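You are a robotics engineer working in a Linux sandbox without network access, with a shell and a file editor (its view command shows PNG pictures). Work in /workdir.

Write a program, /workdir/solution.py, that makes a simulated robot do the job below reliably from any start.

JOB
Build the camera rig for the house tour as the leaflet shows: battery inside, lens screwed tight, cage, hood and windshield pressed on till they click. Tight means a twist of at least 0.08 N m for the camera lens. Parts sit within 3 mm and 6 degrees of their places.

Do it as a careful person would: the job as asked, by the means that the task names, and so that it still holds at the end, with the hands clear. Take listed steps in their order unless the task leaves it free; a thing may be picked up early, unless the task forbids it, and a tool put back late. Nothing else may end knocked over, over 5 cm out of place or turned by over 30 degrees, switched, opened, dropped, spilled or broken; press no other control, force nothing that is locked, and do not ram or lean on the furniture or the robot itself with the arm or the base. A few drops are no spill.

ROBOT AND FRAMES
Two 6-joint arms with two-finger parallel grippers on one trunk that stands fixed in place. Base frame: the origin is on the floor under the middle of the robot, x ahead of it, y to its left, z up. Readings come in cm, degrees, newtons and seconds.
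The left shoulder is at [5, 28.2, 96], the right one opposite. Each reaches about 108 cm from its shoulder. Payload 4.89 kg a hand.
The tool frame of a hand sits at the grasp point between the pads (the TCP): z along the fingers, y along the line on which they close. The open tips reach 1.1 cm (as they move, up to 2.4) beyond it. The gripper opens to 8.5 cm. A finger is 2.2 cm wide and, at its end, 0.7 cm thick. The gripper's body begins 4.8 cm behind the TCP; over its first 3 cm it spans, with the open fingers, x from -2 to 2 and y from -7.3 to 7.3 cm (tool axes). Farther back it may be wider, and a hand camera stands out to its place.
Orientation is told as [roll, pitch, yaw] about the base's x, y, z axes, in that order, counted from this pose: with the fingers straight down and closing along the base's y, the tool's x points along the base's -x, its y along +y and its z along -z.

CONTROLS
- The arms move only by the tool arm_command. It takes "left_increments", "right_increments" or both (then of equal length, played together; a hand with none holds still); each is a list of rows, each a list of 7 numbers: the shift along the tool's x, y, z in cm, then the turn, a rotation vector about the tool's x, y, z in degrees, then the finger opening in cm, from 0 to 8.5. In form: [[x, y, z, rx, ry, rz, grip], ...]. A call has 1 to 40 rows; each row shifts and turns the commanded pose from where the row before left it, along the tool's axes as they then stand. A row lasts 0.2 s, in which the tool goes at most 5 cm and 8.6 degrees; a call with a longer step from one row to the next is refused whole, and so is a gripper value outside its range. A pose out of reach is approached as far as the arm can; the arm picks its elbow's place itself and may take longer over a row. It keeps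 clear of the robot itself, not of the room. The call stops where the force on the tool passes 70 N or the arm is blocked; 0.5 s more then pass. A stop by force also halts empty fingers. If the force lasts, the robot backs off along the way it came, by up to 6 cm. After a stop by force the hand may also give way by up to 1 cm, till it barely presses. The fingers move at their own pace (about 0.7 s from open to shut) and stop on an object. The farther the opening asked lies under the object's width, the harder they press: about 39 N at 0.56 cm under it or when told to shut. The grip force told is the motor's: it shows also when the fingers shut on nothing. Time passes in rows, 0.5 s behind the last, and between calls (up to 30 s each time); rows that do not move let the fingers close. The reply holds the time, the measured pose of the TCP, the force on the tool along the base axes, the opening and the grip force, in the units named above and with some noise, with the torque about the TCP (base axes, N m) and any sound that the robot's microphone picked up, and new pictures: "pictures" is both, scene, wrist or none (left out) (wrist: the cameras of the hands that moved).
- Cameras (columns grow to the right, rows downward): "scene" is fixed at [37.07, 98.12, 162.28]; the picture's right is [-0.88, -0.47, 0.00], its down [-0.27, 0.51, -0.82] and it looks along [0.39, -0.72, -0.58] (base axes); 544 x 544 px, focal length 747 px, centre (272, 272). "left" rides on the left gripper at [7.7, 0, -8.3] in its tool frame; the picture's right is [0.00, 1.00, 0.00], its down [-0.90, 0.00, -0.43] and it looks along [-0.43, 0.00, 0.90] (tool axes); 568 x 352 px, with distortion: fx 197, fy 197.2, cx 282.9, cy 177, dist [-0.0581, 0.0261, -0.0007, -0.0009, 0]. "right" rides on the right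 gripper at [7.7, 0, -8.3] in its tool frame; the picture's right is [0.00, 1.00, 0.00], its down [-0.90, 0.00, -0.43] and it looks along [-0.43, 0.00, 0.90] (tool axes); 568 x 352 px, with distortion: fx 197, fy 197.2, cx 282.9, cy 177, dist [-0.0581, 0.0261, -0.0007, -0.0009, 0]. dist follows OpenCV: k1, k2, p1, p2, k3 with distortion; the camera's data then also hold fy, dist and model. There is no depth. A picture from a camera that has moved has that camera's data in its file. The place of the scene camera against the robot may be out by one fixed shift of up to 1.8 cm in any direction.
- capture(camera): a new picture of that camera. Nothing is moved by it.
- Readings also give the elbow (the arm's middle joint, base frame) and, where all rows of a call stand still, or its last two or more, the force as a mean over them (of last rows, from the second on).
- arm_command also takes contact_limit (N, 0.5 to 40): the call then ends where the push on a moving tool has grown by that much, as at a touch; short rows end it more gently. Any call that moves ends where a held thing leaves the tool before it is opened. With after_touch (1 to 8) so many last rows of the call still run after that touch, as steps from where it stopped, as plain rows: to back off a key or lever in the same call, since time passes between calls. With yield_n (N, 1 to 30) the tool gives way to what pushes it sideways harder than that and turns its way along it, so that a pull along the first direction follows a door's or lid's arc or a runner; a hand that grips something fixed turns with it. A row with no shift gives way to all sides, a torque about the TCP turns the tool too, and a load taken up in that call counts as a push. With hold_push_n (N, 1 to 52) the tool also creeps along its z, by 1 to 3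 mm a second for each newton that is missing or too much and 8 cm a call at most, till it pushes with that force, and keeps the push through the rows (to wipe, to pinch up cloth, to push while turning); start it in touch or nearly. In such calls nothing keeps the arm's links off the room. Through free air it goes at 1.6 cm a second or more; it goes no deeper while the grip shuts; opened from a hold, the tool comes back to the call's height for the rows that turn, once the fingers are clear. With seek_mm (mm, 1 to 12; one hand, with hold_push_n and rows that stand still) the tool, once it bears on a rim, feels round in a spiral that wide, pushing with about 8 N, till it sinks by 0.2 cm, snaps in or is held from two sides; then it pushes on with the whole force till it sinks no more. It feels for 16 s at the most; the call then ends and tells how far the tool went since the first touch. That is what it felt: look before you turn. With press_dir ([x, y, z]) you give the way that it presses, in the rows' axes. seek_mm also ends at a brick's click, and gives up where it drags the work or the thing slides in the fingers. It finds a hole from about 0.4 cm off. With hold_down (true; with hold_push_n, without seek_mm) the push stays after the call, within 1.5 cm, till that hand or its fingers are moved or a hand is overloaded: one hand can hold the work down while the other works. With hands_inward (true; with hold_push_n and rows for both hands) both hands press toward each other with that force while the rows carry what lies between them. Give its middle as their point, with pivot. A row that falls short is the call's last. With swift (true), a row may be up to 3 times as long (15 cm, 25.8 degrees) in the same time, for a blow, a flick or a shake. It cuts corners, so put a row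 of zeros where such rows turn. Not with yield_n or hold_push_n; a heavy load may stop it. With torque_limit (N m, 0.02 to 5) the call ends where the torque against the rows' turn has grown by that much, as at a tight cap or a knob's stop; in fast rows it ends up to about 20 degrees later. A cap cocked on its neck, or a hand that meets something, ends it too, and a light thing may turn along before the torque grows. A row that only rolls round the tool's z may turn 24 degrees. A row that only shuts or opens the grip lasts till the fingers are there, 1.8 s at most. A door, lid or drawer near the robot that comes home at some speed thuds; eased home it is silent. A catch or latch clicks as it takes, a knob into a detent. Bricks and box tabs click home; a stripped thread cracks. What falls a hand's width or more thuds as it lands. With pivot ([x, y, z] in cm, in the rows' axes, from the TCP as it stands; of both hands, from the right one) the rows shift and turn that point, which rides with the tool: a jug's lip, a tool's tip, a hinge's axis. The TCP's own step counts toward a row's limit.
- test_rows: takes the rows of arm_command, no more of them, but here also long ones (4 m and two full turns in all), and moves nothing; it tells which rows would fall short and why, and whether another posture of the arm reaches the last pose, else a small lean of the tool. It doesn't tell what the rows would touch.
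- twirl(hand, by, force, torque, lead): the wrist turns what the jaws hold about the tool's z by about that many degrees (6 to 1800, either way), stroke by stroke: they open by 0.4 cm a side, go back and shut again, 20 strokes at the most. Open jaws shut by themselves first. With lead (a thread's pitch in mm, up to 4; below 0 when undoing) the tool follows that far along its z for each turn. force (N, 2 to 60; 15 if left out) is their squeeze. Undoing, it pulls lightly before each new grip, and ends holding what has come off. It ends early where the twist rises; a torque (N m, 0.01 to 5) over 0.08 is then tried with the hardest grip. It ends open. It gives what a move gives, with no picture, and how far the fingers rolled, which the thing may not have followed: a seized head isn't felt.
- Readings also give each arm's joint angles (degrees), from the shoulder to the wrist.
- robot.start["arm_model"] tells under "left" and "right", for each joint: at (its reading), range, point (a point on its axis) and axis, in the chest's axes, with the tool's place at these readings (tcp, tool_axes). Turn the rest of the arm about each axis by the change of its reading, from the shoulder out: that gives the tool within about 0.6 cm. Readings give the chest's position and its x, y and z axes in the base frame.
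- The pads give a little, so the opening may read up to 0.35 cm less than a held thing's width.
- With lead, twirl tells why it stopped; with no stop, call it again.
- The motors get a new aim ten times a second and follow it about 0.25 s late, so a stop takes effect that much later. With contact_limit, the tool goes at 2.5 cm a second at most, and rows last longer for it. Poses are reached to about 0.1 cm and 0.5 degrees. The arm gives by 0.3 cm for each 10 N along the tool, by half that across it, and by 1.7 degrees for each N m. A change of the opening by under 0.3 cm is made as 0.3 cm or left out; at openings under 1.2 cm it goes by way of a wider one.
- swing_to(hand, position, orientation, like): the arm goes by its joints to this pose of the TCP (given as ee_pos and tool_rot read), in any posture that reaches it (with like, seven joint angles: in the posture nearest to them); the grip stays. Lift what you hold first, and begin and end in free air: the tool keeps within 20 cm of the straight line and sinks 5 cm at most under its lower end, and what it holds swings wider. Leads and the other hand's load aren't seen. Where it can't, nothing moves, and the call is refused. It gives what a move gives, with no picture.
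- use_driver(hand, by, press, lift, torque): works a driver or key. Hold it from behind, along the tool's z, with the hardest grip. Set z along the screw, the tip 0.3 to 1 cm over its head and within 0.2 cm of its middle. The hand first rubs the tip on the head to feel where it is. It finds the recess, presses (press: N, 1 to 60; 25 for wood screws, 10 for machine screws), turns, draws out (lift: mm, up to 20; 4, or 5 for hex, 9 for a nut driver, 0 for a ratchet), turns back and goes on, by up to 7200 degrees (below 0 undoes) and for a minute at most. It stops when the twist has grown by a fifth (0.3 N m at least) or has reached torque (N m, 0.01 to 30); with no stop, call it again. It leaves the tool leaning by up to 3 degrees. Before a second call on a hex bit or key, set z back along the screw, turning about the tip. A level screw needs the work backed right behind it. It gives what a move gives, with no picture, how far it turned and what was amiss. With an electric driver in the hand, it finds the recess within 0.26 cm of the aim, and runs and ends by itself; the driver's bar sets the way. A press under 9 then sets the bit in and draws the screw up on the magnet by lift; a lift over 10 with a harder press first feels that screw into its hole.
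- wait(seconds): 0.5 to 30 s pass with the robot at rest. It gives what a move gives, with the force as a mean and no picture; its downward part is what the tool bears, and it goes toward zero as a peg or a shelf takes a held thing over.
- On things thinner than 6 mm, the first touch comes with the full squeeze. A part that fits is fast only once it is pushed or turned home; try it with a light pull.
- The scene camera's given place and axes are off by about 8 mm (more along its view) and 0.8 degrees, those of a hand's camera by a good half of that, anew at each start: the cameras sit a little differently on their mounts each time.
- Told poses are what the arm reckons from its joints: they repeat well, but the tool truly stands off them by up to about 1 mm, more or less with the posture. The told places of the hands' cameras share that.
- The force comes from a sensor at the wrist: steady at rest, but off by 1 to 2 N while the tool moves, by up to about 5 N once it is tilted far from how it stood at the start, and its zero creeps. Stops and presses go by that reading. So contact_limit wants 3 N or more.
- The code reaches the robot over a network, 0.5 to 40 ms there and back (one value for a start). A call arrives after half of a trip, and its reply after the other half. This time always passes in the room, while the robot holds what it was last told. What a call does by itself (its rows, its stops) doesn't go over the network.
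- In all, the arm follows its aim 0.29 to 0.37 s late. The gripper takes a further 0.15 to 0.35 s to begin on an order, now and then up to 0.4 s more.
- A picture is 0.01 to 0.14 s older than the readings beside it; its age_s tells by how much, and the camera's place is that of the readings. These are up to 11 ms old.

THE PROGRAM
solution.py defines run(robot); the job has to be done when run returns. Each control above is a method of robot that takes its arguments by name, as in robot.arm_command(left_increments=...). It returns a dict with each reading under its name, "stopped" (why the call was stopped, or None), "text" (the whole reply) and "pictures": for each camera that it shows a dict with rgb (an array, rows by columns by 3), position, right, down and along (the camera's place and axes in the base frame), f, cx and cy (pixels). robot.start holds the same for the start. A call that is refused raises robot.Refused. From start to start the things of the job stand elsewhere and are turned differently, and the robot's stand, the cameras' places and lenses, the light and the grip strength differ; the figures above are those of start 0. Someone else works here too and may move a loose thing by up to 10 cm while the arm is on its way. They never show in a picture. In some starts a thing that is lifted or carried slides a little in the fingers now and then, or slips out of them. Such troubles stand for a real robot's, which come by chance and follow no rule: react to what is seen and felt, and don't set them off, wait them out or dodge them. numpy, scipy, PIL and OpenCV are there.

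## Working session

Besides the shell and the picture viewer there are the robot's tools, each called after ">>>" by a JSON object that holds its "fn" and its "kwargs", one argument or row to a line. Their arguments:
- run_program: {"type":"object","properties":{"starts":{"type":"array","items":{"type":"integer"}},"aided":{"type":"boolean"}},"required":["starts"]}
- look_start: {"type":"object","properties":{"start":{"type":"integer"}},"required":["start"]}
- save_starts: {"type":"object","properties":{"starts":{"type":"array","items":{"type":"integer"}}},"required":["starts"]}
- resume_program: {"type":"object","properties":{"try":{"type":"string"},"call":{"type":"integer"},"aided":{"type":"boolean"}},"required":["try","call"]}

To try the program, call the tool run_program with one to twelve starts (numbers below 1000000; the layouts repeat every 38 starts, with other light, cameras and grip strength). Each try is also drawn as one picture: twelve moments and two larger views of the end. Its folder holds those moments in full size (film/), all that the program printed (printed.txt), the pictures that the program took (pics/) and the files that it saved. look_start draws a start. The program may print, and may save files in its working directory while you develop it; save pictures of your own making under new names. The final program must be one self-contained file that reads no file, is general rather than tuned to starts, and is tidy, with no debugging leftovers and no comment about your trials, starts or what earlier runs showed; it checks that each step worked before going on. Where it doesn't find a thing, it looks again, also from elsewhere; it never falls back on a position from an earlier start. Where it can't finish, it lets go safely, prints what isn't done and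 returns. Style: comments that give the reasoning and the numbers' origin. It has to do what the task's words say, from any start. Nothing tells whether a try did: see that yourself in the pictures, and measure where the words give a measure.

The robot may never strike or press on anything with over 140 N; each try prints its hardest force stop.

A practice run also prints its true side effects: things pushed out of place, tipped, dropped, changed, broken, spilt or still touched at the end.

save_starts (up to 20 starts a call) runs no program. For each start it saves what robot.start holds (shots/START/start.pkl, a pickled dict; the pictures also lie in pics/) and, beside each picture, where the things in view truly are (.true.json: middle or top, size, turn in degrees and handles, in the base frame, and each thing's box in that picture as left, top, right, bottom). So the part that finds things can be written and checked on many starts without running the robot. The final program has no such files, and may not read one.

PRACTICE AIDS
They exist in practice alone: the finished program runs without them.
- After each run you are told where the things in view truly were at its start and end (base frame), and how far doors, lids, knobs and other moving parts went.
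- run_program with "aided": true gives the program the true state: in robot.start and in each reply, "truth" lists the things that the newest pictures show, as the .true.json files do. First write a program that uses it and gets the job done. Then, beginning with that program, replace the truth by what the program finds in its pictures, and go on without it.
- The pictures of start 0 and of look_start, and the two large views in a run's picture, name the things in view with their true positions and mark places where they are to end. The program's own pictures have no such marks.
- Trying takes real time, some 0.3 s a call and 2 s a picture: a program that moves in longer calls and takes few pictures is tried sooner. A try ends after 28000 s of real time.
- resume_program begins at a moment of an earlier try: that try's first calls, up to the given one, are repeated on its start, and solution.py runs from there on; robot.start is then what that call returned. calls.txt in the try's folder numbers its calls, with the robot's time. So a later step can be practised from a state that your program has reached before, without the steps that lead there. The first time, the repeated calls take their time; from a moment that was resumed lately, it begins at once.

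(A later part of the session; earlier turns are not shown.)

```bash
cd /workdir && cat src/d_robot.py src/e_parts.py src/f_view.py
```

```text
# ----------------------------------------------------------------------------------------------
# The robot's build
# ----------------------------------------------------------------------------------------------

JOINTS = [0, 1, 3, 4, 5, 6]     # of the seven readings the third belongs to no joint


def rotated(v, axis, degrees):
    a = np.radians(degrees)[..., None]
    along = axis * (axis * v).sum(-1, keepdims=True)
    return along + (v - along) * np.cos(a) + np.cross(axis, v) * np.sin(a)


class Kinematics:
    """One arm as robot.start describes it: a vertical axis, three parallel ones and a wrist."""

    def __init__(self, start, side):
        model, chest = start["arm_model"][side], np.array(start["chest position"])
        self.at = np.array(model["at"])[JOINTS]
        self.low, self.high = np.array(model["range"])[JOINTS].T
        self.axes = unit(np.array(model["axis"])[JOINTS])
        self.points = np.array(model["point"])[JOINTS] + chest
        x, _, z = np.array(model["tool_axes"])
        self.tool = frame(np.array(model["tcp"]) + chest, z, x)
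        self.hand_length = (self.tool[:3, 3] - self.points[4]) @ z
        self.wrist = self.tool[:3, 3] - self.hand_length * z

    def links(self, q):
        """How each of the six links has moved from its described place: (n, 6, 4, 4)."""
        q = np.atleast_2d(q)
        T, moved = np.eye(4), []
        for i in range(6):
            step = np.tile(np.eye(4), (len(q), 1, 1))
            step[:, :3, :3] = Rotation.from_rotvec(
                (q[:, i:i + 1] - self.at[i]) * self.axes[i], degrees=True).as_matrix()
            step[:, :3, 3] = self.points[i] - step[:, :3, :3] @ self.points[i]
            T = T @ step
            moved.append(T)
        return np.stack(moved, 1)

    def forward(self, q):
        return self.links(q)[:, 5] @ self.tool

    def inverse(self, T):
        """Joint angles (n, 6) for a stack of poses, NaN where out of reach.

        Elbow and wrist stay bent the way they are at the start, so that any two solutions
        are joined by a path that meets no singular posture."""
        T = np.reshape(T, (-1, 4, 4))
        (up, n0, _, _, a5, _), (base, shoulder, elbow, pitch, _, _) = self.axes, self.points
        x, z = T[:, :3, 0], T[:, :3, 2]
        wrist = T[:, :3, 3] - self.hand_length * z
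        ahead = unit(np.cross(n0, up)) * np.sign(np.cross(n0, up) @ (self.wrist - base))
        aside = (self.wrist - base) @ n0
        with np.errstate(invalid="ignore"):
            out = np.sqrt((np.cross(wrist - base, up) ** 2).sum(1) - aside ** 2)
            q1 = angle_about(up, out[:, None] * ahead + aside * n0, wrist - base)
            # With the first joint turned back, the next three make a chain in one plane.
            x, z, wrist = (rotated(v, up, -q1) for v in (x, z, wrist - base))
            axis5 = unit(np.cross(n0, z)) * np.sign(np.cross(n0, self.tool[:3, 2]) @ a5)
            target = base + wrist - axis5 * ((self.wrist - pitch) @ a5) - shoulder
            upper, fore, target = (v - n0 * (v @ n0)[..., None]
                                   for v in (elbow - shoulder, pitch - elbow, target))
            bent = angle_about(n0, upper, fore)
            cosine = ((target ** 2).sum(1) - upper @ upper - fore @ fore) / (
                2 * np.linalg.norm(upper) * np.linalg.norm(fore))
            q3 = np.sign(bent) * np.degrees(np.arccos(cosine)) - bent
        q2 = angle_about(n0, upper + rotated(fore, n0, q3), target)
        total = angle_about(n0, a5, axis5)
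        x, z = (rotated(v, n0, -total) for v in (x, z))
        q5 = angle_about(a5, self.tool[:3, 2], z)
        q6 = angle_about(self.axes[5], self.tool[:3, 0], rotated(x, a5, -q5))
        signs = [1, 1, np.sign(self.axes[2] @ n0), np.sign(self.axes[3] @ n0), 1, 1]
        q = self.at + np.stack([q1, q2, q3, total - q2 - q3, q5, q6], 1) * signs
        middle = (self.low + self.high) / 2
        q = middle + wrap(q - middle)
        q[~((q >= self.low) & (q <= self.high)).all(1)] = np.nan
        return q


def fingertip(width):
    """How far the fingers reach past the TCP: each swings on a link of 5.7 cm."""
    return -3.285 + np.sqrt(32.66 - (width / 2 - 0.58) ** 2)


def finger_links(width):
    """The pivots (0, y, z) of one finger's linkage: inner root, inner end, outer end, knuckle."""
    tip, swing = fingertip(width), np.radians(46) * (1 - width / 8.5) - 0.12
    return np.array([(0, 1.32, -7.75), (0, width / 2 + 0.75, tip - 4.45),
                     (0, width / 2 + 2.55, tip - 5.1),
                     (0, 3.06 + 3.17 * np.cos(swing), -8.35 + 3.17 * np.sin(swing))])


def finger_bulk(width):
    face, tip = width / 2, fingertip(width)
    one = (crate(2.2, (face, face + 0.7), (tip - 3.8, tip - 0.25))
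           + crate(1.7, (face, face + 0.7), (tip - 0.3, tip))
           + crate(1.5, (face + 0.7, face + 1.35), (tip - 3.8, tip - 0.6)))
    return one + one.at(turn(Z, 180))


def palm_bulk(width):
    """The hand but for its two finger ends: linkage, body, camera and plug."""
    root, inner, outer, knuckle = finger_links(width)
    one = bar(root, inner, 0.7, 2.6) + bar(inner, outer, 0.7, 1.4) + bar(outer, knuckle, 0.8, 1.2)
    return (one + one.at(turn(Z, 180)) + crate(4.0, 7.6, (-9.0, -5.3))
            + crate(2.0, 3.0, (-13.0, -11.0), 2.8) + crate((6.5, 10.3), 4.0, (-12.4, -8.5))
            + crate((3.0, 8.0), 3.0, (-14.5, -11.0)) + crate((-5.7, -3.0), 3.4, (-13.0, -8.9)))


def hand_bulk(width):
    """Only the fingers' shape is known closely enough to do without a margin."""
    return finger_bulk(width) + palm_bulk(width).grown(0.3)


def arm_bulk(kin, q):
    """The arm from the shoulder to the flange, at each of the joint angles q."""
    _, shoulder, elbow, pitch, roll, _ = kin.points
    tool, out = kin.tool[:3, 2], unit(kin.wrist - roll)
    upper_end = elbow + kin.axes[1] * (kin.axes[1] @ (shoulder - elbow))
    # The forearm's housing at the wrist reaches 6.8 cm from the joint.
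    rods = [(1, shoulder, upper_end, 6.0), (2, elbow, upper_end, 6.5), (2, elbow, pitch, 6.8),
            (3, pitch + 2 * unit(pitch - roll), roll, 4.2), (4, roll - 2 * out, kin.wrist, 4.2),
            (4, kin.wrist - 2 * tool, kin.wrist + 8 * tool, 4.2)]
    links = kin.links(q)
    return sum((bar(a, b, radius).at(links[:, i]) for i, a, b, radius in rods), NOTHING)


# One finger's end, seen from its tip's middle on the gripping face: rubber, plate and backing.
PAD = [Block([(side * x, y, z) for side in (1, -1) for y in layer
              for x, z in ((1.095, -3.76), (1.095, -0.48), (0.95, -0.14), (0.61, 0))], paint)
       for layer, paint in (((0, 0.15), BLACK), ((0.15, 0.67), GREY))]
PAD += [Block([(x, y, z) for x in span(1.38) for y, z in (
    (0.67, -3.76), (1.35, -3.76), (1.35, -1.16), (1.15, -0.66), (0.67, -0.66))], BLACK)]
PAD_SHAPE, PAD_ROOT = Shape(PAD), crate(2.8, (-0.1, 1.8), (-6, -3.6))


# ----------------------------------------------------------------------------------------------
# The things of the job. Sizes are measured from close pictures and with the gripper's jaws.
# ----------------------------------------------------------------------------------------------

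TABLE_TOP, BOARD_TOP = 74.0, 74.8


def tripod_solids():
    """The origin is on the table under the column; the single leg points back, along +y."""
    solids = walls((3.56, 2.96), (2.5, 1.9), (5.2, 10.0), BLACK)
    solids += [box(3.56, 2.96, (4.0, 5.2), BLACK),
               Turned([(0, 2.4), (2.4, 2.4), (2.4, 4.0), (0, 4.0)], BLACK)]
    leg = [(r, y, z) for r, width, heights in ((1.5, 2.24, (2.2, 3.83)), (9.23, 1.42, (0.4, 1.08)))
           for y in span(width) for z in heights]
    return solids + [Block(apply(turn(Z, a), leg), GREY) for a in (90, 210, 330)]


def cage_solids():
    """The origin is under the skirt; the round socket is at -x, the square shoe at +x."""
    return (walls((4.58, 3.98), (3.66, 3.06), (0, 2.85), RED)
            + walls((3.66, 3.06), (2.8, 2.2), (1.15, 2.85), RED)
            + walls((6.48, 3.98), (5.73, 3.33), (3.4, 4.57), RED)
            + walls((2.38, 2.38), (1.48, 1.48), (3.4, 4.97), METAL, (6.9, 0))
            + [box(16.4, 3.98, (2.85, 3.4), RED),
               Turned([(1.3, 3.4), (1.3, 5.18), (0.86, 5.18), (0.86, 3.4)], BLACK, (-6.7, 0))])


def camera_solids():
    """The origin is on the back; the lens mount faces +z, the red button +y."""
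    button = [(1.7 + 0.52 * np.cos(a), y, 1.58 + 0.52 * np.sin(a))
              for a in np.radians(np.arange(22.5, 360, 45)) for y in (2.7, 2.8)]
    return [box(5.6, 5.54, (0, 3.19), PALE), box(4.37, (-1.31, 2.36), (-0.02, 0), BLACK),
            Turned([(1.64, 3.19), (1.64, 3.2), (0, 3.2)], BLACK, (0, 0.57)),
            Turned([(1.19, 3.2), (1.19, 3.62), (0, 3.62)], METAL, (0, 0.57)),
            Turned([(0.82, 3.62), (0.82, 3.72), (0, 3.72)], GREEN, (0, 0.57)), Block(button, RED)]


def light_solids():
    """The origin is under the foot; the panel and the rails for the filter face -y."""
    solids = [box(1.38, 1.38, (0, 2.16), BLACK), box(5.38, (-1.0, 1.16), (2.16, 6.44), BLACK),
              box(4.75, (-1.7, -1.0), (2.16, 2.55), BLACK),
              box(4.75, (-1.7, -1.41), (2.55, 2.89), BLACK),
              box(4.0, (-1.02, -1.0), (2.86, 6.26), PANEL)]
    for side in (1, -1):
        solids += [box((side * 2.375, side * 2.69), (-1.7, -1.0), (2.16, 6.44), BLACK),
                   box((side * 2.04, side * 2.375), (-1.7, -1.41), (2.89, 6.44), BLACK)]
    return solids


def ring(outer, inner, top, centre):
    return Turned([(outer, 0.8), (outer, top), (inner, top), (inner, 0.8)], BOARD, centre)


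SOLIDS = {
    "table": [box(80, 125, (-3, 0), TABLE)],
    "left board": [box(25, 24, (0, 0.8), BOARD),
                   *walls((2.95, 3.55), (1.95, 2.55), (0.8, 2.0), BOARD, (-7, -7))],
    "right board": [box(25, 24, (0, 0.8), BOARD), ring(1.65, 0.85, 2.4, (6, -1)),
                    ring(0.65, 0, 2.0, (6, -8)),
                    *walls((2.5, 2.5), (1.5, 1.5), (0.8, 2.2), BOARD, (6, 7)),
                    *walls((1.4, 5.7), (0.4, 4.7), (0.8, 2.0), BOARD, (-7, -7.5))],
    "leaflet": [box((0.5, 19.5), 42, (0, 0.15), PAPER), box((14, 14.2), 26, (0, 24), PAPER),
                Block([(x + d, y, z) for y in span(42.1) for x, z in ((0, 0.1), (14.9, 26.6))
                       for d in (0, 0.15)], PAPER)],
    "tripod": tripod_solids(),
    "battery": [box(2.4, 1.8, (0, 6.2), BLUE)],
    "cage": cage_solids(),
    "camera": camera_solids(),
    "lens": [Turned([(0, 0.65), (1.22, 0.65), (1.22, 0), (1.61, 0), (1.66, 2.0)], BLACK),
             Turned([(1.66, 2.0), (1.66, 2.2)], METAL),
             Turned([(1.66, 2.2), (1.62, 2.36), (1.33, 2.36), (1.33, 3.0), (1.1, 3.0)], BLACK),
             Turned([(1.1, 3.0), (0, 3.05)], GLASS)],
    "hood": [Turned([(1.45, 0), (1.81, 0), (1.81, 0.72), (2.04, 0.72), (2.04, 2.0), (1.68, 2.0),
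                     (1.68, 0.8), (1.45, 0.8), (1.45, 0)], GREY)],
    "light": light_solids(),
    "filter": [Block([(side * x, y, z) for side in (1, -1) for y in span(0.28)
                      for x, z in ((2.3, 0), (2.3, 4.82), (1.91, 5.32))], ORANGE)],
    "microphone": [Turned([(0, 0), (0.77, 0), (0.77, 3.82)], BLACK),
                   Turned([(0, 3.82), (1.1, 3.82), (1.1, 4.25), (0.8, 4.25), (0.8, 7.85),
                           (0.6, 8.15), (0, 8.15)], METAL)],
    "windshield": [Turned([(0, 3.9), (0.85, 3.9), (0.85, 0), (1.4, 0), (1.69, 0.42), (1.69, 4.14),
                           (1.55, 4.79), (1.18, 5.39), (0, 5.7)], YELLOW)],
}
BULKS = {
    "table": crate(80, 125, (-74, 0)),
    "left board": crate(25, 24, (0, 0.8)) + crate(2.95, 3.55, (0, 2.0)).at(shift(-7, -7)),
    "right board": sum((crate(x, y, (0, top)).at(shift(*centre)) for x, y, top, centre in (
        (25, 24, 0.8, (0, 0)), (3.3, 3.3, 2.4, (6, -1)), (1.3, 1.3, 2.0, (6, -8)),
        (2.5, 2.5, 2.2, (6, 7)), (1.4, 5.7, 2.0, (-7, -7.5)))), NOTHING),
    "leaflet": crate((0, 9), 42, (0, 30.5)).at(turn(Y, 29.3)) + crate((8, 19.5), 42, (0, 14)),
    "tripod": sum((crate(8.6, 2.24, 1.2).at(turn(Z, a) @ shift(5.0, 0, 2.0) @ turn(Y, 19.5))
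                   for a in (90, 210, 330)), crate(3.56, 2.96, (4, 10)) + crate(4.8, 4.8, (0, 4))),
    "battery": crate(2.4, 1.8, (0, 6.2)),
    "cage": (crate(4.58, 3.98, (0, 2.85)) + crate(16.4, 3.98, (2.85, 3.4))
             + crate(6.48, 3.98, (3.4, 4.57)) + crate((5.71, 8.09), 2.38, (3.4, 4.97))
             + crate((-8.0, -5.4), 2.6, (3.4, 5.18))),
    "camera": (crate(5.6, 5.54, (0, 3.2)) + crate(2.4, (-0.63, 1.77), (3.2, 3.72))
               + crate((0.8, 2.6), (2.7, 2.9), (0.7, 2.5))),     # no finger may near the button
    "lens": drum(1.66, (0, 3.0)),
    "hood": drum(2.04, (0, 2.0)),
    "light": sum((crate(x, (-1.7, -1.0), z) for x, z in (
        (5.38, (2.16, 2.89)), ((2.04, 2.69), (2.16, 6.44)), ((-2.69, -2.04), (2.16, 6.44)))),
        crate(1.38, 1.38, (0, 2.16)) + crate(5.38, (-1.0, 1.16), (2.16, 6.44))),
    "filter": crate(4.6, 0.28, (0, 5.32)),
    "microphone": crate(1.6, 1.6, (0, 8.15)) + crate(2.2, 2.2, (3.82, 4.25)),
    "windshield": drum(1.69, (0, 5.7)),
}


class Thing:
    """Something on the table. spins: how many turns about its z leave it the same. ups: which of
    its own directions may point up when it lies about; with none it only ever stands flat."""

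    def __init__(self, name, spins=1, ups=(), yaws=range(0, 360, 15)):
        self.name, self.shape, self.bulk, self.ups = name, Shape(SOLIDS[name]), BULKS[name], ups
        self.symmetries = turn(Z, np.arange(0, 360, 360 / spins))
        self.stances = np.zeros((0, 4, 4))
        for up in ups or [Z]:
            for T in turn(Z, yaws) @ inv(frame((0, 0, 0), up, Y if up[0] else X)):
                if not (gap(T @ self.symmetries, self.stances[:, None])[1] < 1).any():
                    self.stances = np.r_[self.stances, [T]]
        self.pose = None
        self.views = []         # the pictures that show it where it is now

    @property
    def middle(self):
        return apply(self.pose, self.shape.middle)

    def like(self, T, other):
        """Of the poses that look just like T, the one that is nearest to the other."""
        if len(self.symmetries) > 2:
            return frame(T[:3, 3], T[:3, 2], align(other[:3, 2], T[:3, 2])[:3, :3] @ other[:3, 0])
        return (T @ self.symmetries)[gap(T @ self.symmetries, other)[1].argmin()]


# ----------------------------------------------------------------------------------------------
# Pictures
# ----------------------------------------------------------------------------------------------

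# Where a hand's camera is meant to sit in the tool frame (x: picture's right, z: its view).
CAMERA_MOUNT = frame((7.7, 0, -8.3), (-0.4304, 0, 0.9026), Y)


# Each paint's colours from full light to deep shade, with their share in per cent. They are read
# from the hands' pictures after scaling these so that the table's median colour is WOOD.
WOOD = (200, 153, 100)
SWATCHES = {
    BLACK: "5e5a58:12 67503a:5 403b39:15 34261c:29 2f251e:31 180b0a:2 0f0d0c:6",
    GREY: "848080:64 5b504a:14 523f31:16 332e2a:5",
    PALE: "b4afac:70 857669:12 7b6c5e:12 64503f:6",
    METAL: "c2bab6:13 857972:19 8b7056:9 64564a:22 5e4d3e:23 654933:7 3f1814:6",
    RED: "ec8b81:8 da5349:7 ae2c22:26 752b1c:11 85180c:11 711610:30 4b0604:6",
    BLUE: "8392b5:11 526b9b:13 4166a0:14 635f68:11 625551:9 3d455d:25 3c3c47:17",
    GLASS: "c8c7cb:6 7b7980:9 53535f:16 47495a:18 393f53:51",
    GREEN: "e6e8eb:6 737a76:11 44514d:14 304340:14 28423f:21 213e3c:26 193d3c:7",
    ORANGE: "d2a779:5 ba854d:11 b87d3d:19 bc7b34:15 b97226:21 9b5c20:17 915621:12",
    YELLOW: "c3a260:8 c7aa4f:11 c0a23b:15 bd9e2e:28 916a17:13 7f5c25:11 7f5919:14",
    PANEL: "a5906e:44 847051:32 725d3e:16 5e5141:8",
    PAPER: "c8bcb2:83 95695f:5 6c6157:12",
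    BOARD: "c8b28e:95 69533a:5",
    TABLE: "d6ae84:10 cea06c:15 c79661:30 be8d58:45",
    ROOM: "918379:14 786d67:42 635851:19 5e4e41:14 4f2a17:3 292523:8",
}
# Colours are compared by brightness, warmth and greenness, each in units of its usual scatter.
TONES = np.array([[1 / 3, 1, -0.5], [1 / 3, 0, 1], [1 / 3, -1, -0.5]]) / [0.16, 0.1, 0.04]


def tone(colours):
    return (np.log(np.add(colours, 15.0)) @ TONES).astype(np.float32)


PAINT_TONES = [tone([list(bytes.fromhex(s[:6])) for s in text.split()]) for text in SWATCHES.values()]
PAINT_SHARES = [[int(s[7:]) for s in text.split()] for text in SWATCHES.values()]
MEAN_TONES = np.array([np.average(t, 0, s) for t, s in zip(PAINT_TONES, PAINT_SHARES)])
# A face that looks up is brighter than an upright one, which the table's wood tints warm.
LIT = np.array([3.5, -3.0, 0.0])


def paint_odds(colours):
    """The log likelihood of each colour (n, 3) under each paint: (n, paints)."""
    tones = tone(colours)
    odds = np.zeros((len(SWATCHES), len(tones)), np.float32)
    for paint in SWATCHES:
        for swatch, share in zip(PAINT_TONES[paint], PAINT_SHARES[paint]):
            apart = tones - swatch
            # Student's t with five degrees of freedom: its long tails forgive odd light.
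            odds[paint] += share / (1 + np.einsum("ij,ij->i", apart, apart) / 5) ** 4
    return np.log(odds.T + 0.02 * odds.mean(0)[:, None] + 0.01)


class Eye:
    """A hand's camera: its lens, how it sits off its told place, and its colour cast."""

    def __init__(self, picture):
        self.size = np.array(np.shape(picture["rgb"])[1::-1])
        self.focal = np.array([picture["f"], picture.get("fy", picture["f"])])
        self.centre = np.array([picture["cx"], picture["cy"]])
        self.dist = np.array(picture.get("dist", np.zeros(5)), float)
        self.error = np.eye(4)
        self.gain = np.ones(3, np.float32)
        # One ray for each square of 2 x 2 pixels, in the camera's own frame.
        grid = np.stack(np.meshgrid(*(np.arange(0.5, n, 2) for n in self.size)), -1)
        flat = cv2.undistortPointsIter(((grid - self.centre) / self.focal).reshape(-1, 1, 2),
                                       np.eye(3), self.dist, None, None, (3, 20, 1e-7))[:, 0]
        self.rays, self.grid_shape = unit(np.c_[flat, np.ones(len(flat))]), grid.shape[:2]

    def pixels(self, points):
        """Where points in the camera's own frame are seen (OpenCV's lens model)."""
        depth = np.maximum(points[..., 2], 0.5)
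        x, y = (np.clip(points[..., i] / depth, -2, 2) for i in (0, 1))
        k1, k2, p1, p2, k3 = self.dist.tolist()
        r2 = x * x + y * y
        near = np.minimum(r2, 3.2)      # the model holds only out to the picture's corners
        scale = 1 + near * (k1 + near * (k2 + near * k3))
        (cx, cy), (fx, fy) = self.centre.tolist(), self.focal.tolist()
        return np.stack([cx + fx * (x * scale + 2 * p1 * x * y + p2 * (r2 + 2 * x * x)),
                         cy + fy * (y * scale + 2 * p2 * x * y + p1 * (r2 + 2 * y * y))], -1)

    def inside(self, pixels, margin=0):
        (u, v), (right, bottom) = np.moveaxis(pixels, -1, 0), (self.size - 1 - margin).tolist()
        return (u >= margin) & (u <= right) & (v >= margin) & (v <= bottom)


class View:
    """One picture, with the robot as it stood in it."""

    def __init__(self, picture, eye, robot_bulk, pads):
        self.rgb = np.asarray(picture["rgb"], np.uint8)
        self.told = frame(np.array(picture["position"]), picture["along"], picture["right"])
        self.eye, self.robot_bulk, self.pads = eye, robot_bulk, pads
        self.arm_error = np.eye(4)
        self.drawn = {}

    @property
    def pose(self):
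        return self.told @ self.arm_error @ self.eye.error

    def project(self, points):
        return self.eye.pixels(apply(inv(self.pose), points))

    def image(self):
        return self.rgb.astype(np.float32) / 255

    def colours(self):
        """The picture at half its size, one row for each of the eye's rays."""
        small = cv2.resize(self.rgb, self.eye.grid_shape[::-1], interpolation=cv2.INTER_AREA)
        return small.reshape(-1, 3).astype(np.float32)

    def odds(self):
        return paint_odds(self.colours * self.eye.gain)

    def edge_maps(self):
        """For eight directions and each of the eye's rays: how clear an edge crosses there."""
        level = cv2.GaussianBlur(self.image.mean(2), (0, 0), 1.5) + 0.1
        down, right = np.gradient(cv2.GaussianBlur(self.image, (0, 0), 0.8), axis=(0, 1))
        change = np.array([np.linalg.norm(right * np.cos(a) + down * np.sin(a), axis=2)
                           for a in np.arange(8, dtype=np.float32) * np.pi / 8])
        clear = np.clip((change - 1.5 * np.roll(change, 4, 0)) / level / 0.08, 0, 1)
        return ndimage.maximum_filter(clear, (1, 2, 2))[:, 1::2, 1::2].reshape(8, -1)

    def draw(self, thing):
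        """Depth and paint along each of the eye's rays, of one thing or (None) of the robot."""
        T = self.pose if thing is None else inv(thing.pose) @ self.pose
        if thing not in self.drawn or not np.allclose(self.drawn[thing][0], T, atol=0.004):
            rays = self.eye.rays @ T[:3, :3].T
            if thing is None:
                depth, paint = self.robot_bulk.grown(0.1).cast(T[:3, 3], rays), ROOM
            else:
                depth, _, paint = thing.shape.cast(T[:3, 3], rays)
            hit = np.flatnonzero(np.isfinite(depth))
            self.drawn[thing] = T, hit, depth[hit], np.broadcast_to(paint, depth.shape)[hit]
        return self.drawn[thing][1:]


class Backdrop:
    """What a view should show of the things that are known, to weigh guesses against."""

    def __init__(self, view, things):
        self.view, self.back = view, inv(view.pose)
        self.depth = np.full(len(view.eye.rays), 500.0, np.float32)
        self.paint = np.full(len(view.eye.rays), ROOM)
        for thing in [None, *things]:
            hit, depth, paint = view.draw(thing)
            nearer = depth < self.depth[hit]
            self.depth[hit[nearer]], self.paint[hit[nearer]] = depth[nearer], paint[nearer]
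        # A single pixel counts for 3 at most, since neighbouring ones err together.
        known = view.odds[np.arange(len(self.paint)), self.paint]
        # What is seen against a known part, or against the leaflet's print, counts for less.
        most = np.where(self.paint <= PAPER, 0.7, 3).astype(np.float32)
        self.gains = np.clip(view.odds - known[:, None], -3, most[:, None])

    def cells(self, points):
        """For points in the camera's frame: the number of the ray, and whether they are seen."""
        eye = self.view.eye
        pixels = eye.pixels(points)
        seen = eye.inside(pixels) & (points[..., 2] > 3)
        column, row = np.moveaxis(((pixels + 0.5) / 2).astype(np.int32), -1, 0)
        cell = (row * eye.grid_shape[1] + column) * seen
        distance = np.sqrt(np.einsum("...i,...i->...", points, points))
        return cell, seen & (distance < self.depth[cell] + 0.5)
```

```bash
cd /workdir && cat src/g_fit.py src/h_search.py src/i_grasp.py
```

```text
# ----------------------------------------------------------------------------------------------
# Fine fitting: things and cameras are moved till the models' edges lie on those in the pictures
# ----------------------------------------------------------------------------------------------

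class Freedom:
    """A way in which some things may be off together: sigma holds how far, in cm along and in
    degrees about the axes of the pivot."""

    def __init__(self, things, pivot, sigma):
        self.things, self.pivot, self.sigma = things, pivot.copy(), np.array(sigma, float)
        self.moved = np.zeros(6)

    def move(self, step):
        self.moved += step
        D = self.pivot @ small_move(step) @ inv(self.pivot)
        self.pivot = squared(D @ self.pivot)
        for thing in self.things:
            thing.pose = squared(D @ thing.pose)


def small_move(step):
    return pose(step[..., :3]) @ turn(step[..., 3:])


def loose(thing, cm=1.0, degrees=10.0):
    return Freedom([thing], thing.pose @ pose(thing.shape.middle), [cm] * 3 + [degrees] * 3)


def standing(things, cm=1.0, degrees=10.0):
    """Flat on the table: free to slide and turn, but hardly to lift or lean."""
    return Freedom(things, things[0].pose, [cm, cm, 0.01, 0.05, 0.05, degrees])


def first_hit(eye, rays, bulk, things):
    """Along each ray: the distance to the robot's bulk or to one of the things, and its paint."""
    depth, paint = bulk.cast(eye, rays), np.full(len(rays), ROOM)
    for thing in things:
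        back = inv(thing.pose)
        distance, _, hit = thing.shape.cast(apply(back, eye), rays @ back[:3, :3].T)
        paint, depth = np.where(distance < depth, hit, paint), np.minimum(distance, depth)
    return depth, paint


class Edges:
    """The edge points of one shape that one view should show, and the change of tone at each."""

    def __init__(self, view, shape, T, bulk, others):
        eye, self.view = view.pose[:3, 3], view
        distance = np.linalg.norm(apply(T, shape.middle) - eye)
        step = 1 + int(distance / 25) + int(shape.radius / 12)      # about 3 pixels apart
        points, across, paints, normals = shape.outline(apply(inv(T), eye), step)
        # An edge needs two free pixels on either side.
        aside = across * 2 * distance / view.eye.focal[0]
        rays = apply(T, np.vstack([points - aside, points + aside])) - eye
        depth, behind = first_hit(eye, unit(rays), bulk, others)
        seen = (depth > np.linalg.norm(rays, axis=1) - 0.1).reshape(2, -1).all(0)
        seen &= view.eye.inside(view.project(apply(T, points)), 5)
        lit = np.where(paints < 0, 0, np.clip(normals @ T[2, :3], 0, 1) - 0.4)
        paints = np.where(paints < 0, behind.reshape(2, -1), paints)
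        tones = MEAN_TONES[paints] + lit[..., None] * LIT
        change = (tones[1] - tones[0]) * ~np.isin(paints, (ROOM, PAPER)).any(0)[:, None]
        self.points, self.across, self.change = points[seen], across[seen], change[seen]

    def measure(self, T, sigma):
        """For each point: how many pixels across the edge the picture has it, how clearly, and
        how the point's pixel would follow a shift in the base frame."""
        points, view = apply(T, self.points), self.view
        pixels = view.project(points)
        slope = np.stack([view.project(points + 1e-3 * e) - pixels for e in (X, Y, Z)], -1) / 1e-3
        across = self.across @ T[:3, :3].T
        along = unit((slope @ np.cross(across, points - view.pose[:3, 3])[..., None])[..., 0])
        normal = along[:, ::-1] * [1, -1]
        normal *= np.sign((normal[:, None] @ slope @ across[..., None])[:, 0])
        offsets = np.arange(-3 * sigma - 1.5, 3 * sigma + 1.51, 0.5)
        line = (pixels[:, None] + offsets[:, None] * normal[:, None]).astype(np.float32)
        profile = np.mean([cv2.remap(view.image, line + np.float32(k * along[:, None]), None,
                                     cv2.INTER_CUBIC, borderMode=cv2.BORDER_REPLICATE)
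                           for k in (-1, 0, 1)], 0)
        gradient = 2 * ndimage.gaussian_filter1d(profile, 1.2, 1, order=1)
        level = ndimage.gaussian_filter1d(profile, 3, 1)
        change = np.linalg.norm(gradient, axis=2)
        # An edge hardly counts where its tone goes against a clear expectation, as does that of
        # a thin rim's other side.
        agrees = (unit(gradient / (level + 0.06) @ TONES) @ unit(self.change)[..., None])[..., 0]
        sure = np.clip(np.linalg.norm(self.change, axis=1, keepdims=True) / 2 - 0.5, 0, 1)
        trust = 1 - sure * np.clip(0.5 - 1.5 * agrees, 0, 0.9)
        contrast = change / (level.mean(2) + 0.1)
        # Of the steepest places take the nearest one that is clear; grain stays under 0.015.
        peak = (change[:, 1:-1] > change[:, :-2]) & (change[:, 1:-1] >= change[:, 2:])
        merit = peak * (trust * np.minimum(contrast, 0.12)
                        * np.exp(-0.5 * (offsets / sigma) ** 2))[:, 1:-1]
        k, each = merit.argmax(1) + 1, np.arange(len(points))
        before, top, after = (change[each, k + i] for i in (-1, 0, 1))
        between = np.clip(0.5 * (before - after) / np.minimum(before - 2 * top + after, -1e-9), -1, 1)
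        clear = np.clip((contrast[each, k] - 0.015) / 0.08, 0, 1) * trust[each, k] * (merit.max(1) > 0)
        return points, offsets[k] + 0.5 * between, clear, (normal[..., None] * slope).sum(1)


def lever(pivot, points, slope):
    """How the pixels follow a small move along and about the axes of the pivot."""
    slope = slope @ pivot[:3, :3]
    return np.c_[slope, np.radians(np.cross(apply(inv(pivot), points), slope))]


def fit(views, freedoms, scene, sigmas=(3, 2.5, 2, 1.7, 1.4, 1.2, 1, 0.8, 0.8), arm_error=0.05, calibrate=False):
    """Gauss-Newton on the edges, which are looked for within ever fewer pixels (sigmas).

    Each picture's own place may be off by arm_error cm. With calibrate, the cameras' seats on
    their mounts are found too, for which the finger pads in each picture serve as marks.
    Returns for each thing the share of its edges that the pictures show where they should be."""
    things = list(dict.fromkeys(thing for f in freedoms for thing in f.things))
    eyes = list(dict.fromkeys(view.eye for view in views)) if calibrate else []
    unknowns = freedoms + views + eyes
    column = {unknown: 6 * i + np.arange(6) for i, unknown in enumerate(unknowns)}
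    spread = np.concatenate([f.sigma for f in freedoms]
                            + [[arm_error] * 3 + [2 * arm_error] * 3] * len(views)
                            + [[1.0] * 6] * len(eyes))
    for view in views:
        view.arm_error = np.eye(4)
    for turn_number, sigma in enumerate(sigmas):
        if turn_number % 3 == 0:
            seen = [(thing, None, Edges(view, thing.shape, thing.pose, view.robot_bulk,
                                        [t for t in scene if t is not thing]))
                    for view in views for thing in things]
            seen += [(None, T, Edges(view, PAD_SHAPE, T, PAD_ROOT.at(T), []))
                     for view in views if calibrate for T in view.pads]
        so_far = np.concatenate([f.moved for f in freedoms] + [
            np.r_[E[:3, 3], turn_vector(E)]
            for E in [view.arm_error for view in views] + [eye.error for eye in eyes]])
        H, b = np.diag(spread ** -2.0), -so_far / spread ** 2
        found = {thing: [] for thing in things}
        for thing, T, edges in seen:
            if len(edges.points) < 4:
                continue
            view = edges.view
            points, off, clear, slope = edges.measure(thing.pose if thing else T, sigma)
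            levers = {f: lever(f.pivot, points, slope) for f in freedoms if thing in f.things}
            if thing:
                levers[view] = -lever(view.pose, points, slope)
                found[thing].append(np.minimum(2 * clear, 1) * (np.abs(off) < 1))
            if calibrate:
                levers[view.eye] = -lever(view.pose, points, slope)
            J, at = np.hstack(list(levers.values())), np.concatenate([column[u] for u in levers])
            weight = clear / (1 + (off / (0.6 * sigma)) ** 2) * (1.0 if thing else 0.15)
            H[np.ix_(at, at)] += J.T @ (J * weight[:, None])
            b[at] += J.T @ (weight * off)
        step = np.linalg.solve(H, b)
        for f in freedoms:
            f.move(step[column[f]])
        for view in views:
            view.arm_error = view.arm_error @ small_move(step[column[view]])
        for eye in eyes:
            eye.error = eye.error @ small_move(step[column[eye]])
    return {thing: np.concatenate(shares + [np.zeros(5)]).mean() for thing, shares in found.items()}


# ----------------------------------------------------------------------------------------------
# Searching: guesses at a thing's pose are weighed by how much better they explain the colours
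# ----------------------------------------------------------------------------------------------

# All that the hands' cameras can survey, in cells of 1 cm: their x and y.
FIELD = np.stack(np.meshgrid(np.arange(45, 150.0), np.arange(-85, 86.0), indexing="ij"), -1)


def weigh(shape, guesses, backdrops, count=64):
    """For each guessed pose: the gain in log likelihood times the area that it covers (cm2, as a
    mean over the views), the mean gain of a visible point, and how many views' worth is seen."""
    points, paints, areas = shape.faces
    total, gain, seen = np.zeros((3, len(guesses)))
    for backdrop in backdrops:
        T = (backdrop.back @ guesses).astype(np.float32)
        middle = apply(T, shape.middle[None])[:, 0]
        some = np.flatnonzero(middle[:, 2] + shape.radius > 0.45 * np.linalg.norm(middle, axis=1))
        axes = T[some, :3, :3]
        side = ((middle[some, None] @ axes)[:, 0] @ -DIRECTIONS.T).argmax(1)
        cell, visible = backdrop.cells(
            points[side, :count] @ np.swapaxes(axes, 1, 2) + T[some, None, :3, 3])
        mean = (backdrop.gains[cell, paints[side, :count]] * visible).mean(1)
        total[some] += mean * areas[side]
        gain[some] += mean
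        seen[some] += visible.mean(1)
    return total / (seen + 0.15 * len(backdrops)), gain / (seen + 0.02), seen


def lowest(shape, poses):
    return (poses[..., 2, :3] @ shape.hull.T).min(-1) + poses[..., 2, 3]


def climb(shape, guesses, backdrops, sigma, rounds=10, count=64):
    """Improves each guess by random steps along and about the base's axes: every round moves to
    the mean of its best tenth, and the next one draws its steps 0.78 times as long."""
    random = np.random.default_rng(0)
    each = np.arange(len(guesses))[:, None]
    for shrunk in 0.78 ** np.arange(rounds):
        pivots = pose(apply(guesses, shape.middle[None]))
        steps = random.normal(size=(len(guesses), 120, 6)) * sigma * shrunk
        tried = pivots @ small_move(steps) @ inv(pivots) @ guesses[:, None]
        scores = weigh(shape, tried.reshape(-1, 4, 4), backdrops, count)[0].reshape(steps.shape[:2])
        if sigma[2]:        # nothing reaches into the table
            scores -= shape.radius ** 2 * np.maximum(TABLE_TOP - 0.1 - lowest(shape, tried), 0)
        step = steps[each, np.argsort(-scores)[:, :12]].mean(1, keepdims=True)
        guesses = (pivots @ small_move(step) @ inv(pivots))[:, 0] @ guesses
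    return guesses


def weigh_edges(thing, guesses, views, scene):
    """For guesses near the thing's pose: by how much its edges are clearer than chance."""
    total = np.zeros(len(guesses))
    for view in views:
        backdrop, maps = Backdrop(view, [t for t in scene if t is not thing]), view.edge_maps()
        points, across, _, _ = thing.shape.outline(apply(inv(thing.pose), view.pose[:3, 3]), 3)
        before, after = (view.project(apply(thing.pose, points + d * across)) for d in (0, 0.01))
        way = np.round(np.arctan2(*(after - before).T[::-1]) * 8 / np.pi).astype(int) % 8
        for some in np.array_split(np.arange(len(guesses)), len(guesses) // 2000 + 1):
            T = (backdrop.back @ guesses[some]).astype(np.float32)
            cell, seen = backdrop.cells(points.astype(np.float32) @ np.swapaxes(T[:, :3, :3], 1, 2)
                                        + T[:, None, :3, 3])
            total[some] += ((maps[way, cell] - 0.25) * seen).sum(1)
    return total


def get_used_to(eye, views):
    """First estimates of a camera's colour cast and of its shift on the mount, from pictures
    of the table that were all taken with the jaws equally open."""
    wood = []
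    for view in views:
        T = view.pose
        rays = eye.rays @ T[:3, :3].T
        x, y, _ = (T[:3, 3] + rays * (TABLE_TOP - T[2, 3]) / np.minimum(rays[:, 2:], -1e-6)).T
        ahead = (x > 66) & (x < 100) & (np.abs(y) < 55)     # mostly table, wherever it stands
        ahead[view.draw(None)[0]] = False
        wood.append(view.colours[ahead])
    wood = np.vstack(wood)
    warmth = tone(wood)[:, 1]
    eye.gain = (WOOD / np.median(wood[warmth > np.median(warmth) - 1], 0)).astype(np.float32)
    # The fingers are where no picture shows wood. Their outline must have wood on its outside only.
    free = np.any([view.odds[:, [TABLE, BOARD]].max(1) > view.odds[:, [BLACK, GREY]].max(1) + 1
                   for view in views], 0).reshape(eye.grid_shape)
    points, outward = [], []
    for T in inv(views[0].told) @ views[0].pads:
        on_pad, across, paints, _ = PAD_SHAPE.outline(inv(T)[:3, 3])
        side = (paints[1] < 0) * 1.0 - (paints[0] < 0)
        points.append(apply(T, on_pad[side != 0]))
        outward.append((across * side[:, None])[side != 0] @ T[:3, :3].T)
    points, outward, best = np.vstack(points), np.vstack(outward), np.zeros(3)
    for step in (0.25, 0.1, 0.04):
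        shifts = best + step * np.array(list(itertools.product(range(-7, 8), repeat=3))) * [1, 1, 1.7]
        outside, inside = (ndimage.map_coordinates(1.0 * free, np.moveaxis(eye.pixels(
            points + sign * (step + 0.05) * outward - shifts[:, None])[..., ::-1] - 0.5, -1, 0) / 2,
            order=1) for sign in (1, -1))
        best = shifts[(outside - inside).sum(1).argmax()]
    eye.error = pose(best)


def gain_map(backdrops, paints, height):
    """For each cell of the FIELD, this high over the table: how much one of the paints gains."""
    points = np.dstack([FIELD, np.full(FIELD.shape[:2], TABLE_TOP + height)])
    total, seen = np.zeros((2, *FIELD.shape[:2]))
    for backdrop in backdrops:
        cell, visible = backdrop.cells(apply(backdrop.back, points))
        total[visible] += backdrop.gains[cell[visible]][:, paints].max(-1)
        seen += visible
    return total / (seen + 1)


def find_table(table, views):
    """The table stands square to the robot; it is where a rectangle of its size holds most wood."""
    wood = gain_map([Backdrop(view, []) for view in views], [TABLE, BOARD], 0)
    size = (table.shape.high - table.shape.low)[:2].round().astype(int)
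    best = ndimage.uniform_filter(wood, size, mode="constant").argmax()
    table.pose = shift(*FIELD.reshape(-1, 2)[best], TABLE_TOP)
    return fit(views, [standing([table])], [table], (5, 4, 3, 2, 1.5), 0.3)[table]


def likely_places(thing, backdrops, where, count=60):
    """Spots where the views show one of the thing's paints unexplained."""
    radius, paints = thing.shape.radius, np.unique(thing.shape.faces[1])
    best = np.max([ndimage.gaussian_filter(gain_map(backdrops, paints, height), radius / 6)
                   for height in ((0.6, 1.8, 3.1, 4.6) if thing.ups else (0.6,))], 0)
    best[~where] = -np.inf
    places = []
    while len(places) < count and best.max() > -np.inf:
        places.append(FIELD.reshape(-1, 2)[best.argmax()])
        best[np.linalg.norm(FIELD - places[-1], axis=-1) < 1 + radius / 10] = -np.inf
    return np.array(places)


def distinct(thing, guesses, scores, count):
    """The best guesses that do not stand for the same pose, nor all for the same place.
    Most things are found upright, so every other pick favours that."""
    kept, scores = [], scores.copy()
    middles = apply(guesses, thing.shape.middle[None])[:, 0]
    upright = np.where(guesses[:, 2, 2] > 0.8, 1, 0.4)
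    while len(kept) < count and scores.max() > -np.inf:
        kept.append((scores * upright ** (len(kept) % 2)).argmax())
        near = np.flatnonzero(np.linalg.norm(middles - middles[kept[-1]], axis=1)
                              < 1 + thing.shape.radius / 2)
        turned = gap(guesses[kept[-1]] @ thing.symmetries, guesses[near, None])[1].min(1)
        scores[near] *= 0.9
        scores[near[turned < 35]] = -np.inf
    return guesses[kept]


def settle_on(thing, guesses, views, scene, backdrops):
    """Fits the edges from each guess and keeps the pose that colours and edges back best."""
    results = []
    for guess in guesses:
        thing.pose = guess
        freedom = loose(thing) if thing.ups else standing([thing])
        support = fit(views, [freedom], scene, arm_error=0.05 if thing.ups else 0.15)[thing]
        score, gain, _ = weigh(thing.shape, thing.pose[None], backdrops, 400)
        usual = 1.15 if thing.pose[2, 2] > 0.8 else 1       # most things are found upright
        results.append((score[0] * support * usual, gain[0], support, thing.pose))
    _, gain, support, thing.pose = max(results, key=lambda result: result[0])
    return gain, support


def search(thing, views, scene, where):
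    """Looks for the thing all over the table, in every way that it may lie."""
    shape, others = thing.shape, [t for t in scene if t is not thing]
    backdrops = [Backdrop(view, others) for view in views]
    stances = pose(-apply(thing.stances, shape.middle[None])[:, 0] * [1, 1, 0]) @ thing.stances
    stances[:, 2, 3] += TABLE_TOP + (0.4 - lowest(shape, stances) if thing.ups else 0)
    places = likely_places(thing, backdrops, where)
    guesses = (pose(np.c_[places, np.zeros(len(places))])[:, None] @ stances).reshape(-1, 4, 4)
    count = 32 if shape.radius < 12 else 200
    guesses = distinct(thing, guesses, weigh(shape, guesses, backdrops, count)[0], 14)
    reach = 0.5 + shape.radius / 12
    sigma = [reach, reach, 0.5, 12, 12, 12] if thing.ups else [reach, reach, 0, 0, 0, 8]
    guesses = climb(shape, guesses, backdrops, np.array(sigma), 10, 2 * count)
    scores = weigh(shape, guesses, backdrops, 400)[0]
    cells = (apply(guesses, shape.middle[None])[:, 0, :2] - FIELD[0, 0]).T
    scores *= ndimage.map_coordinates(1.0 * where, cells, order=1) > 0
    best = scores >= scores.max() - 0.35 * abs(scores.max())
    near = [view for view in views if view.eye.inside(view.project(
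        apply(guesses[best], shape.middle[None])), -20 * shape.radius).any()]
    return settle_on(thing, distinct(thing, guesses[best], scores[best], 5), near, scene, backdrops)


# ----------------------------------------------------------------------------------------------
# The parts: where each belongs and how it can be gripped
# ----------------------------------------------------------------------------------------------

class Grip:
    """Poses of the TCP in a part's frame that close on the same two faces, with their costs."""

    def __init__(self, width, poses, costs):
        self.width, self.poses, self.costs = width, poses, costs
        self.opening = min(width + 1.4, 8.5)
        self.bulk = finger_bulk(width + 0.1) + hand_bulk(self.opening)


def find_grasps(part, across, *extents):
    """The Grip on two faces of a box in the part's frame; across numbers the closing axis.

    For each direction of approach, in steps of 15 degrees, it keeps the fingertip positions with
    the best hold: of all, and of those that stay over the table or over the host's rim."""
    ends, closing = np.array([span(extent) for extent in extents], float), np.eye(3)[across]
    grip = Grip(np.ptp(ends[across]), None, None)
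    ends[across] = ends[across].mean()
    cells = [np.linspace(a, b, int((b - a) / 0.2) + 1) for a, b in ends]
    face = np.array(list(itertools.product(*cells)))
    # A round part touches along a line, which holds about as well as a strip of 1.5 cm.
    cell_area = np.prod([b - a or 1.5 for a, b in np.delete(ends, across, 0)]) / len(face)
    floors = [(up, (part.shape.hull @ up).min() + margin) for up in part.ups or [Z]
              for margin in (0.25, 0.9)]
    floors += [(part.way, (part.shape.hull @ part.way).min() + part.rim + 0.2)]
    first = frame(ends.mean(1), np.roll(closing, 1), np.roll(closing, 2))
    poses, costs = [], []
    for F in (first @ turn(Y, a) @ turn(Z, b) for a in range(0, 360, 15) for b in (0, 180)):
        x, _, z = apply(inv(F), face).T
        tips = np.array(list(itertools.product(np.arange(-8, 9) * 0.35, [0],
                                               z.min() + np.arange(0.6, 5, 0.1))))
        aside, behind = 1.1 - np.abs(x - tips[:, :1]), tips[:, 2:] - z
        touch = np.clip(np.minimum(aside, np.minimum(behind, 3.76 - behind)) / 0.5, 0, 1)
        area = touch.sum(1) * cell_area
        tips, touch, area = tips[area > 0.4], touch[area > 0.4], area[area > 0.4]
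        # Weight and push twist the part in the jaws unless they pass through the touched patch.
        touch /= touch.sum(1, keepdims=True)
        arm = touch @ face - part.shape.middle * Z
        cost = (1.5 / area + 0.3 * np.abs(touch @ x - tips[:, 0]) + 0.05 * np.linalg.norm(arm, axis=1)
                + 0.4 * np.linalg.norm(np.cross(arm, part.way), axis=1))
        tried = F @ pose(tips - fingertip(grip.width) * Z)
        hands = grip.bulk.at(tried)
        cost[hands.clearance(part.bulk, 0.1) < 0.04] = np.inf
        above = [np.isfinite(cost)] + [-hands.reach(-up) >= floor for up, floor in floors]
        best = {np.where(a & b, cost, np.inf).argmin()
                for a, b in itertools.combinations_with_replacement(above, 2)
                if (a & b & above[0]).any()}
        poses += [tried[k] for k in sorted(best)]
        costs += [cost[k] for k in sorted(best)]
    grip.poses, grip.costs = np.array(poses), np.array(costs)
    return grip


class Part(Thing):
    """seat: its pose on its host. It comes off along way, in its own frame, and is clear of the
    host after rim cm. faces: for find_grasps. push: the force that makes it click, if it does."""

    def __init__(self, name, host, seat, rim, faces, spins=1, ups=(), way=Z, push=0, squeeze=0.0):
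        super().__init__(name, spins, ups)
        self.host, self.seat, self.rim, self.way = host, seat, rim, way
        self.faces, self.push, self.squeeze = faces, push, squeeze
        self.on = self.fast = False

    def grips(self):
        return [find_grasps(self, *faces) for faces in self.faces]

    @property
    def home(self):
        return self.like(self.host.pose @ self.seat, self.pose)

    @property
    def height(self):
        """How far it is from its seat, along the way on."""
        return (inv(self.home) @ self.pose)[:3, 3] @ self.way

    @property
    def lodged(self):
        """Whether it sticks on or in its host, and so has to come off the way it goes on."""
        return bool(self.pose is not None and self.host and self.host.on
                    and gap(self.pose, self.home)[0] < self.rim + 0.5)


def make_parts():
    """The parts in the leaflet's order. Seats and rims were felt out with the robot's hand."""
    any_side, round_part = [Z, -Z, Y, -Y, X, -X], {"spins": 24, "ups": [Z, Y, -Z]}
    column, cell = (3.56, 2.96, (5.5, 10)), (2.4, 1.8, (0, 6.2))
    tripod = Part("tripod", None, None, 0, [(0, *column), (1, *column)])
    battery = Part("battery", tripod, shift(z=5.2), 4.8, [(0, *cell), (1, *cell)], 2, [Z, Y, X])
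    cage = Part("cage", tripod, shift(z=8.8), 1.2,
                [(1, 4.58, 3.98, (0, 4.57)), (0, 6.48, 3.98, (3.4, 4.57)),
                 (0, 4.58, 3.98, (0, 2.85))], ups=any_side[:4], push=24)
    body = (5.6, 5.54, (0, 3.19))
    camera = Part("camera", cage, shift(0, 1.6, 6.2) @ turn(X, 90), 1.17, [(0, *body), (1, *body)],
                  ups=any_side, way=Y)
    lens = Part("lens", camera, shift(0, 0.57, 3.2), 0.55, [(0, 3.32, 0, (0.5, 2.28))], **round_part)
    hood = Part("hood", lens, shift(z=2.38), 0.65, [(0, 4.08, 0, (0.72, 2.0))], push=13,
                **round_part)
    light = Part("light", cage, shift(6.9, 0, 3.4), 1.57,
                 [(1, 4.0, (-1.0, 1.16), (2.9, 6.44)), (0, 5.38, (-1.7, 1.16), (2.16, 6.44))],
                 ups=any_side)
    gel = Part("filter", light, shift(0, -1.21, 2.55), 3.89, [(1, 4.0, 0.28, (0, 5.32))], 2, [Z, Y, X])
    microphone = Part("microphone", cage, shift(-6.7, 0, 3.4), 1.78,
                      [(0, 1.6, 0, (4.3, 7.85)), (0, 1.6, 0, (0, 3.8))], **round_part)
    windshield = Part("windshield", microphone, shift(z=4.25), 3.9, [(0, 3.38, 0, (0.42, 4.14))],
                      push=9, squeeze=2.3, **round_part)       # foam: 4 N at this opening
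    return [tripod, battery, cage, camera, lens, hood, light, gel, microphone, windshield]
```

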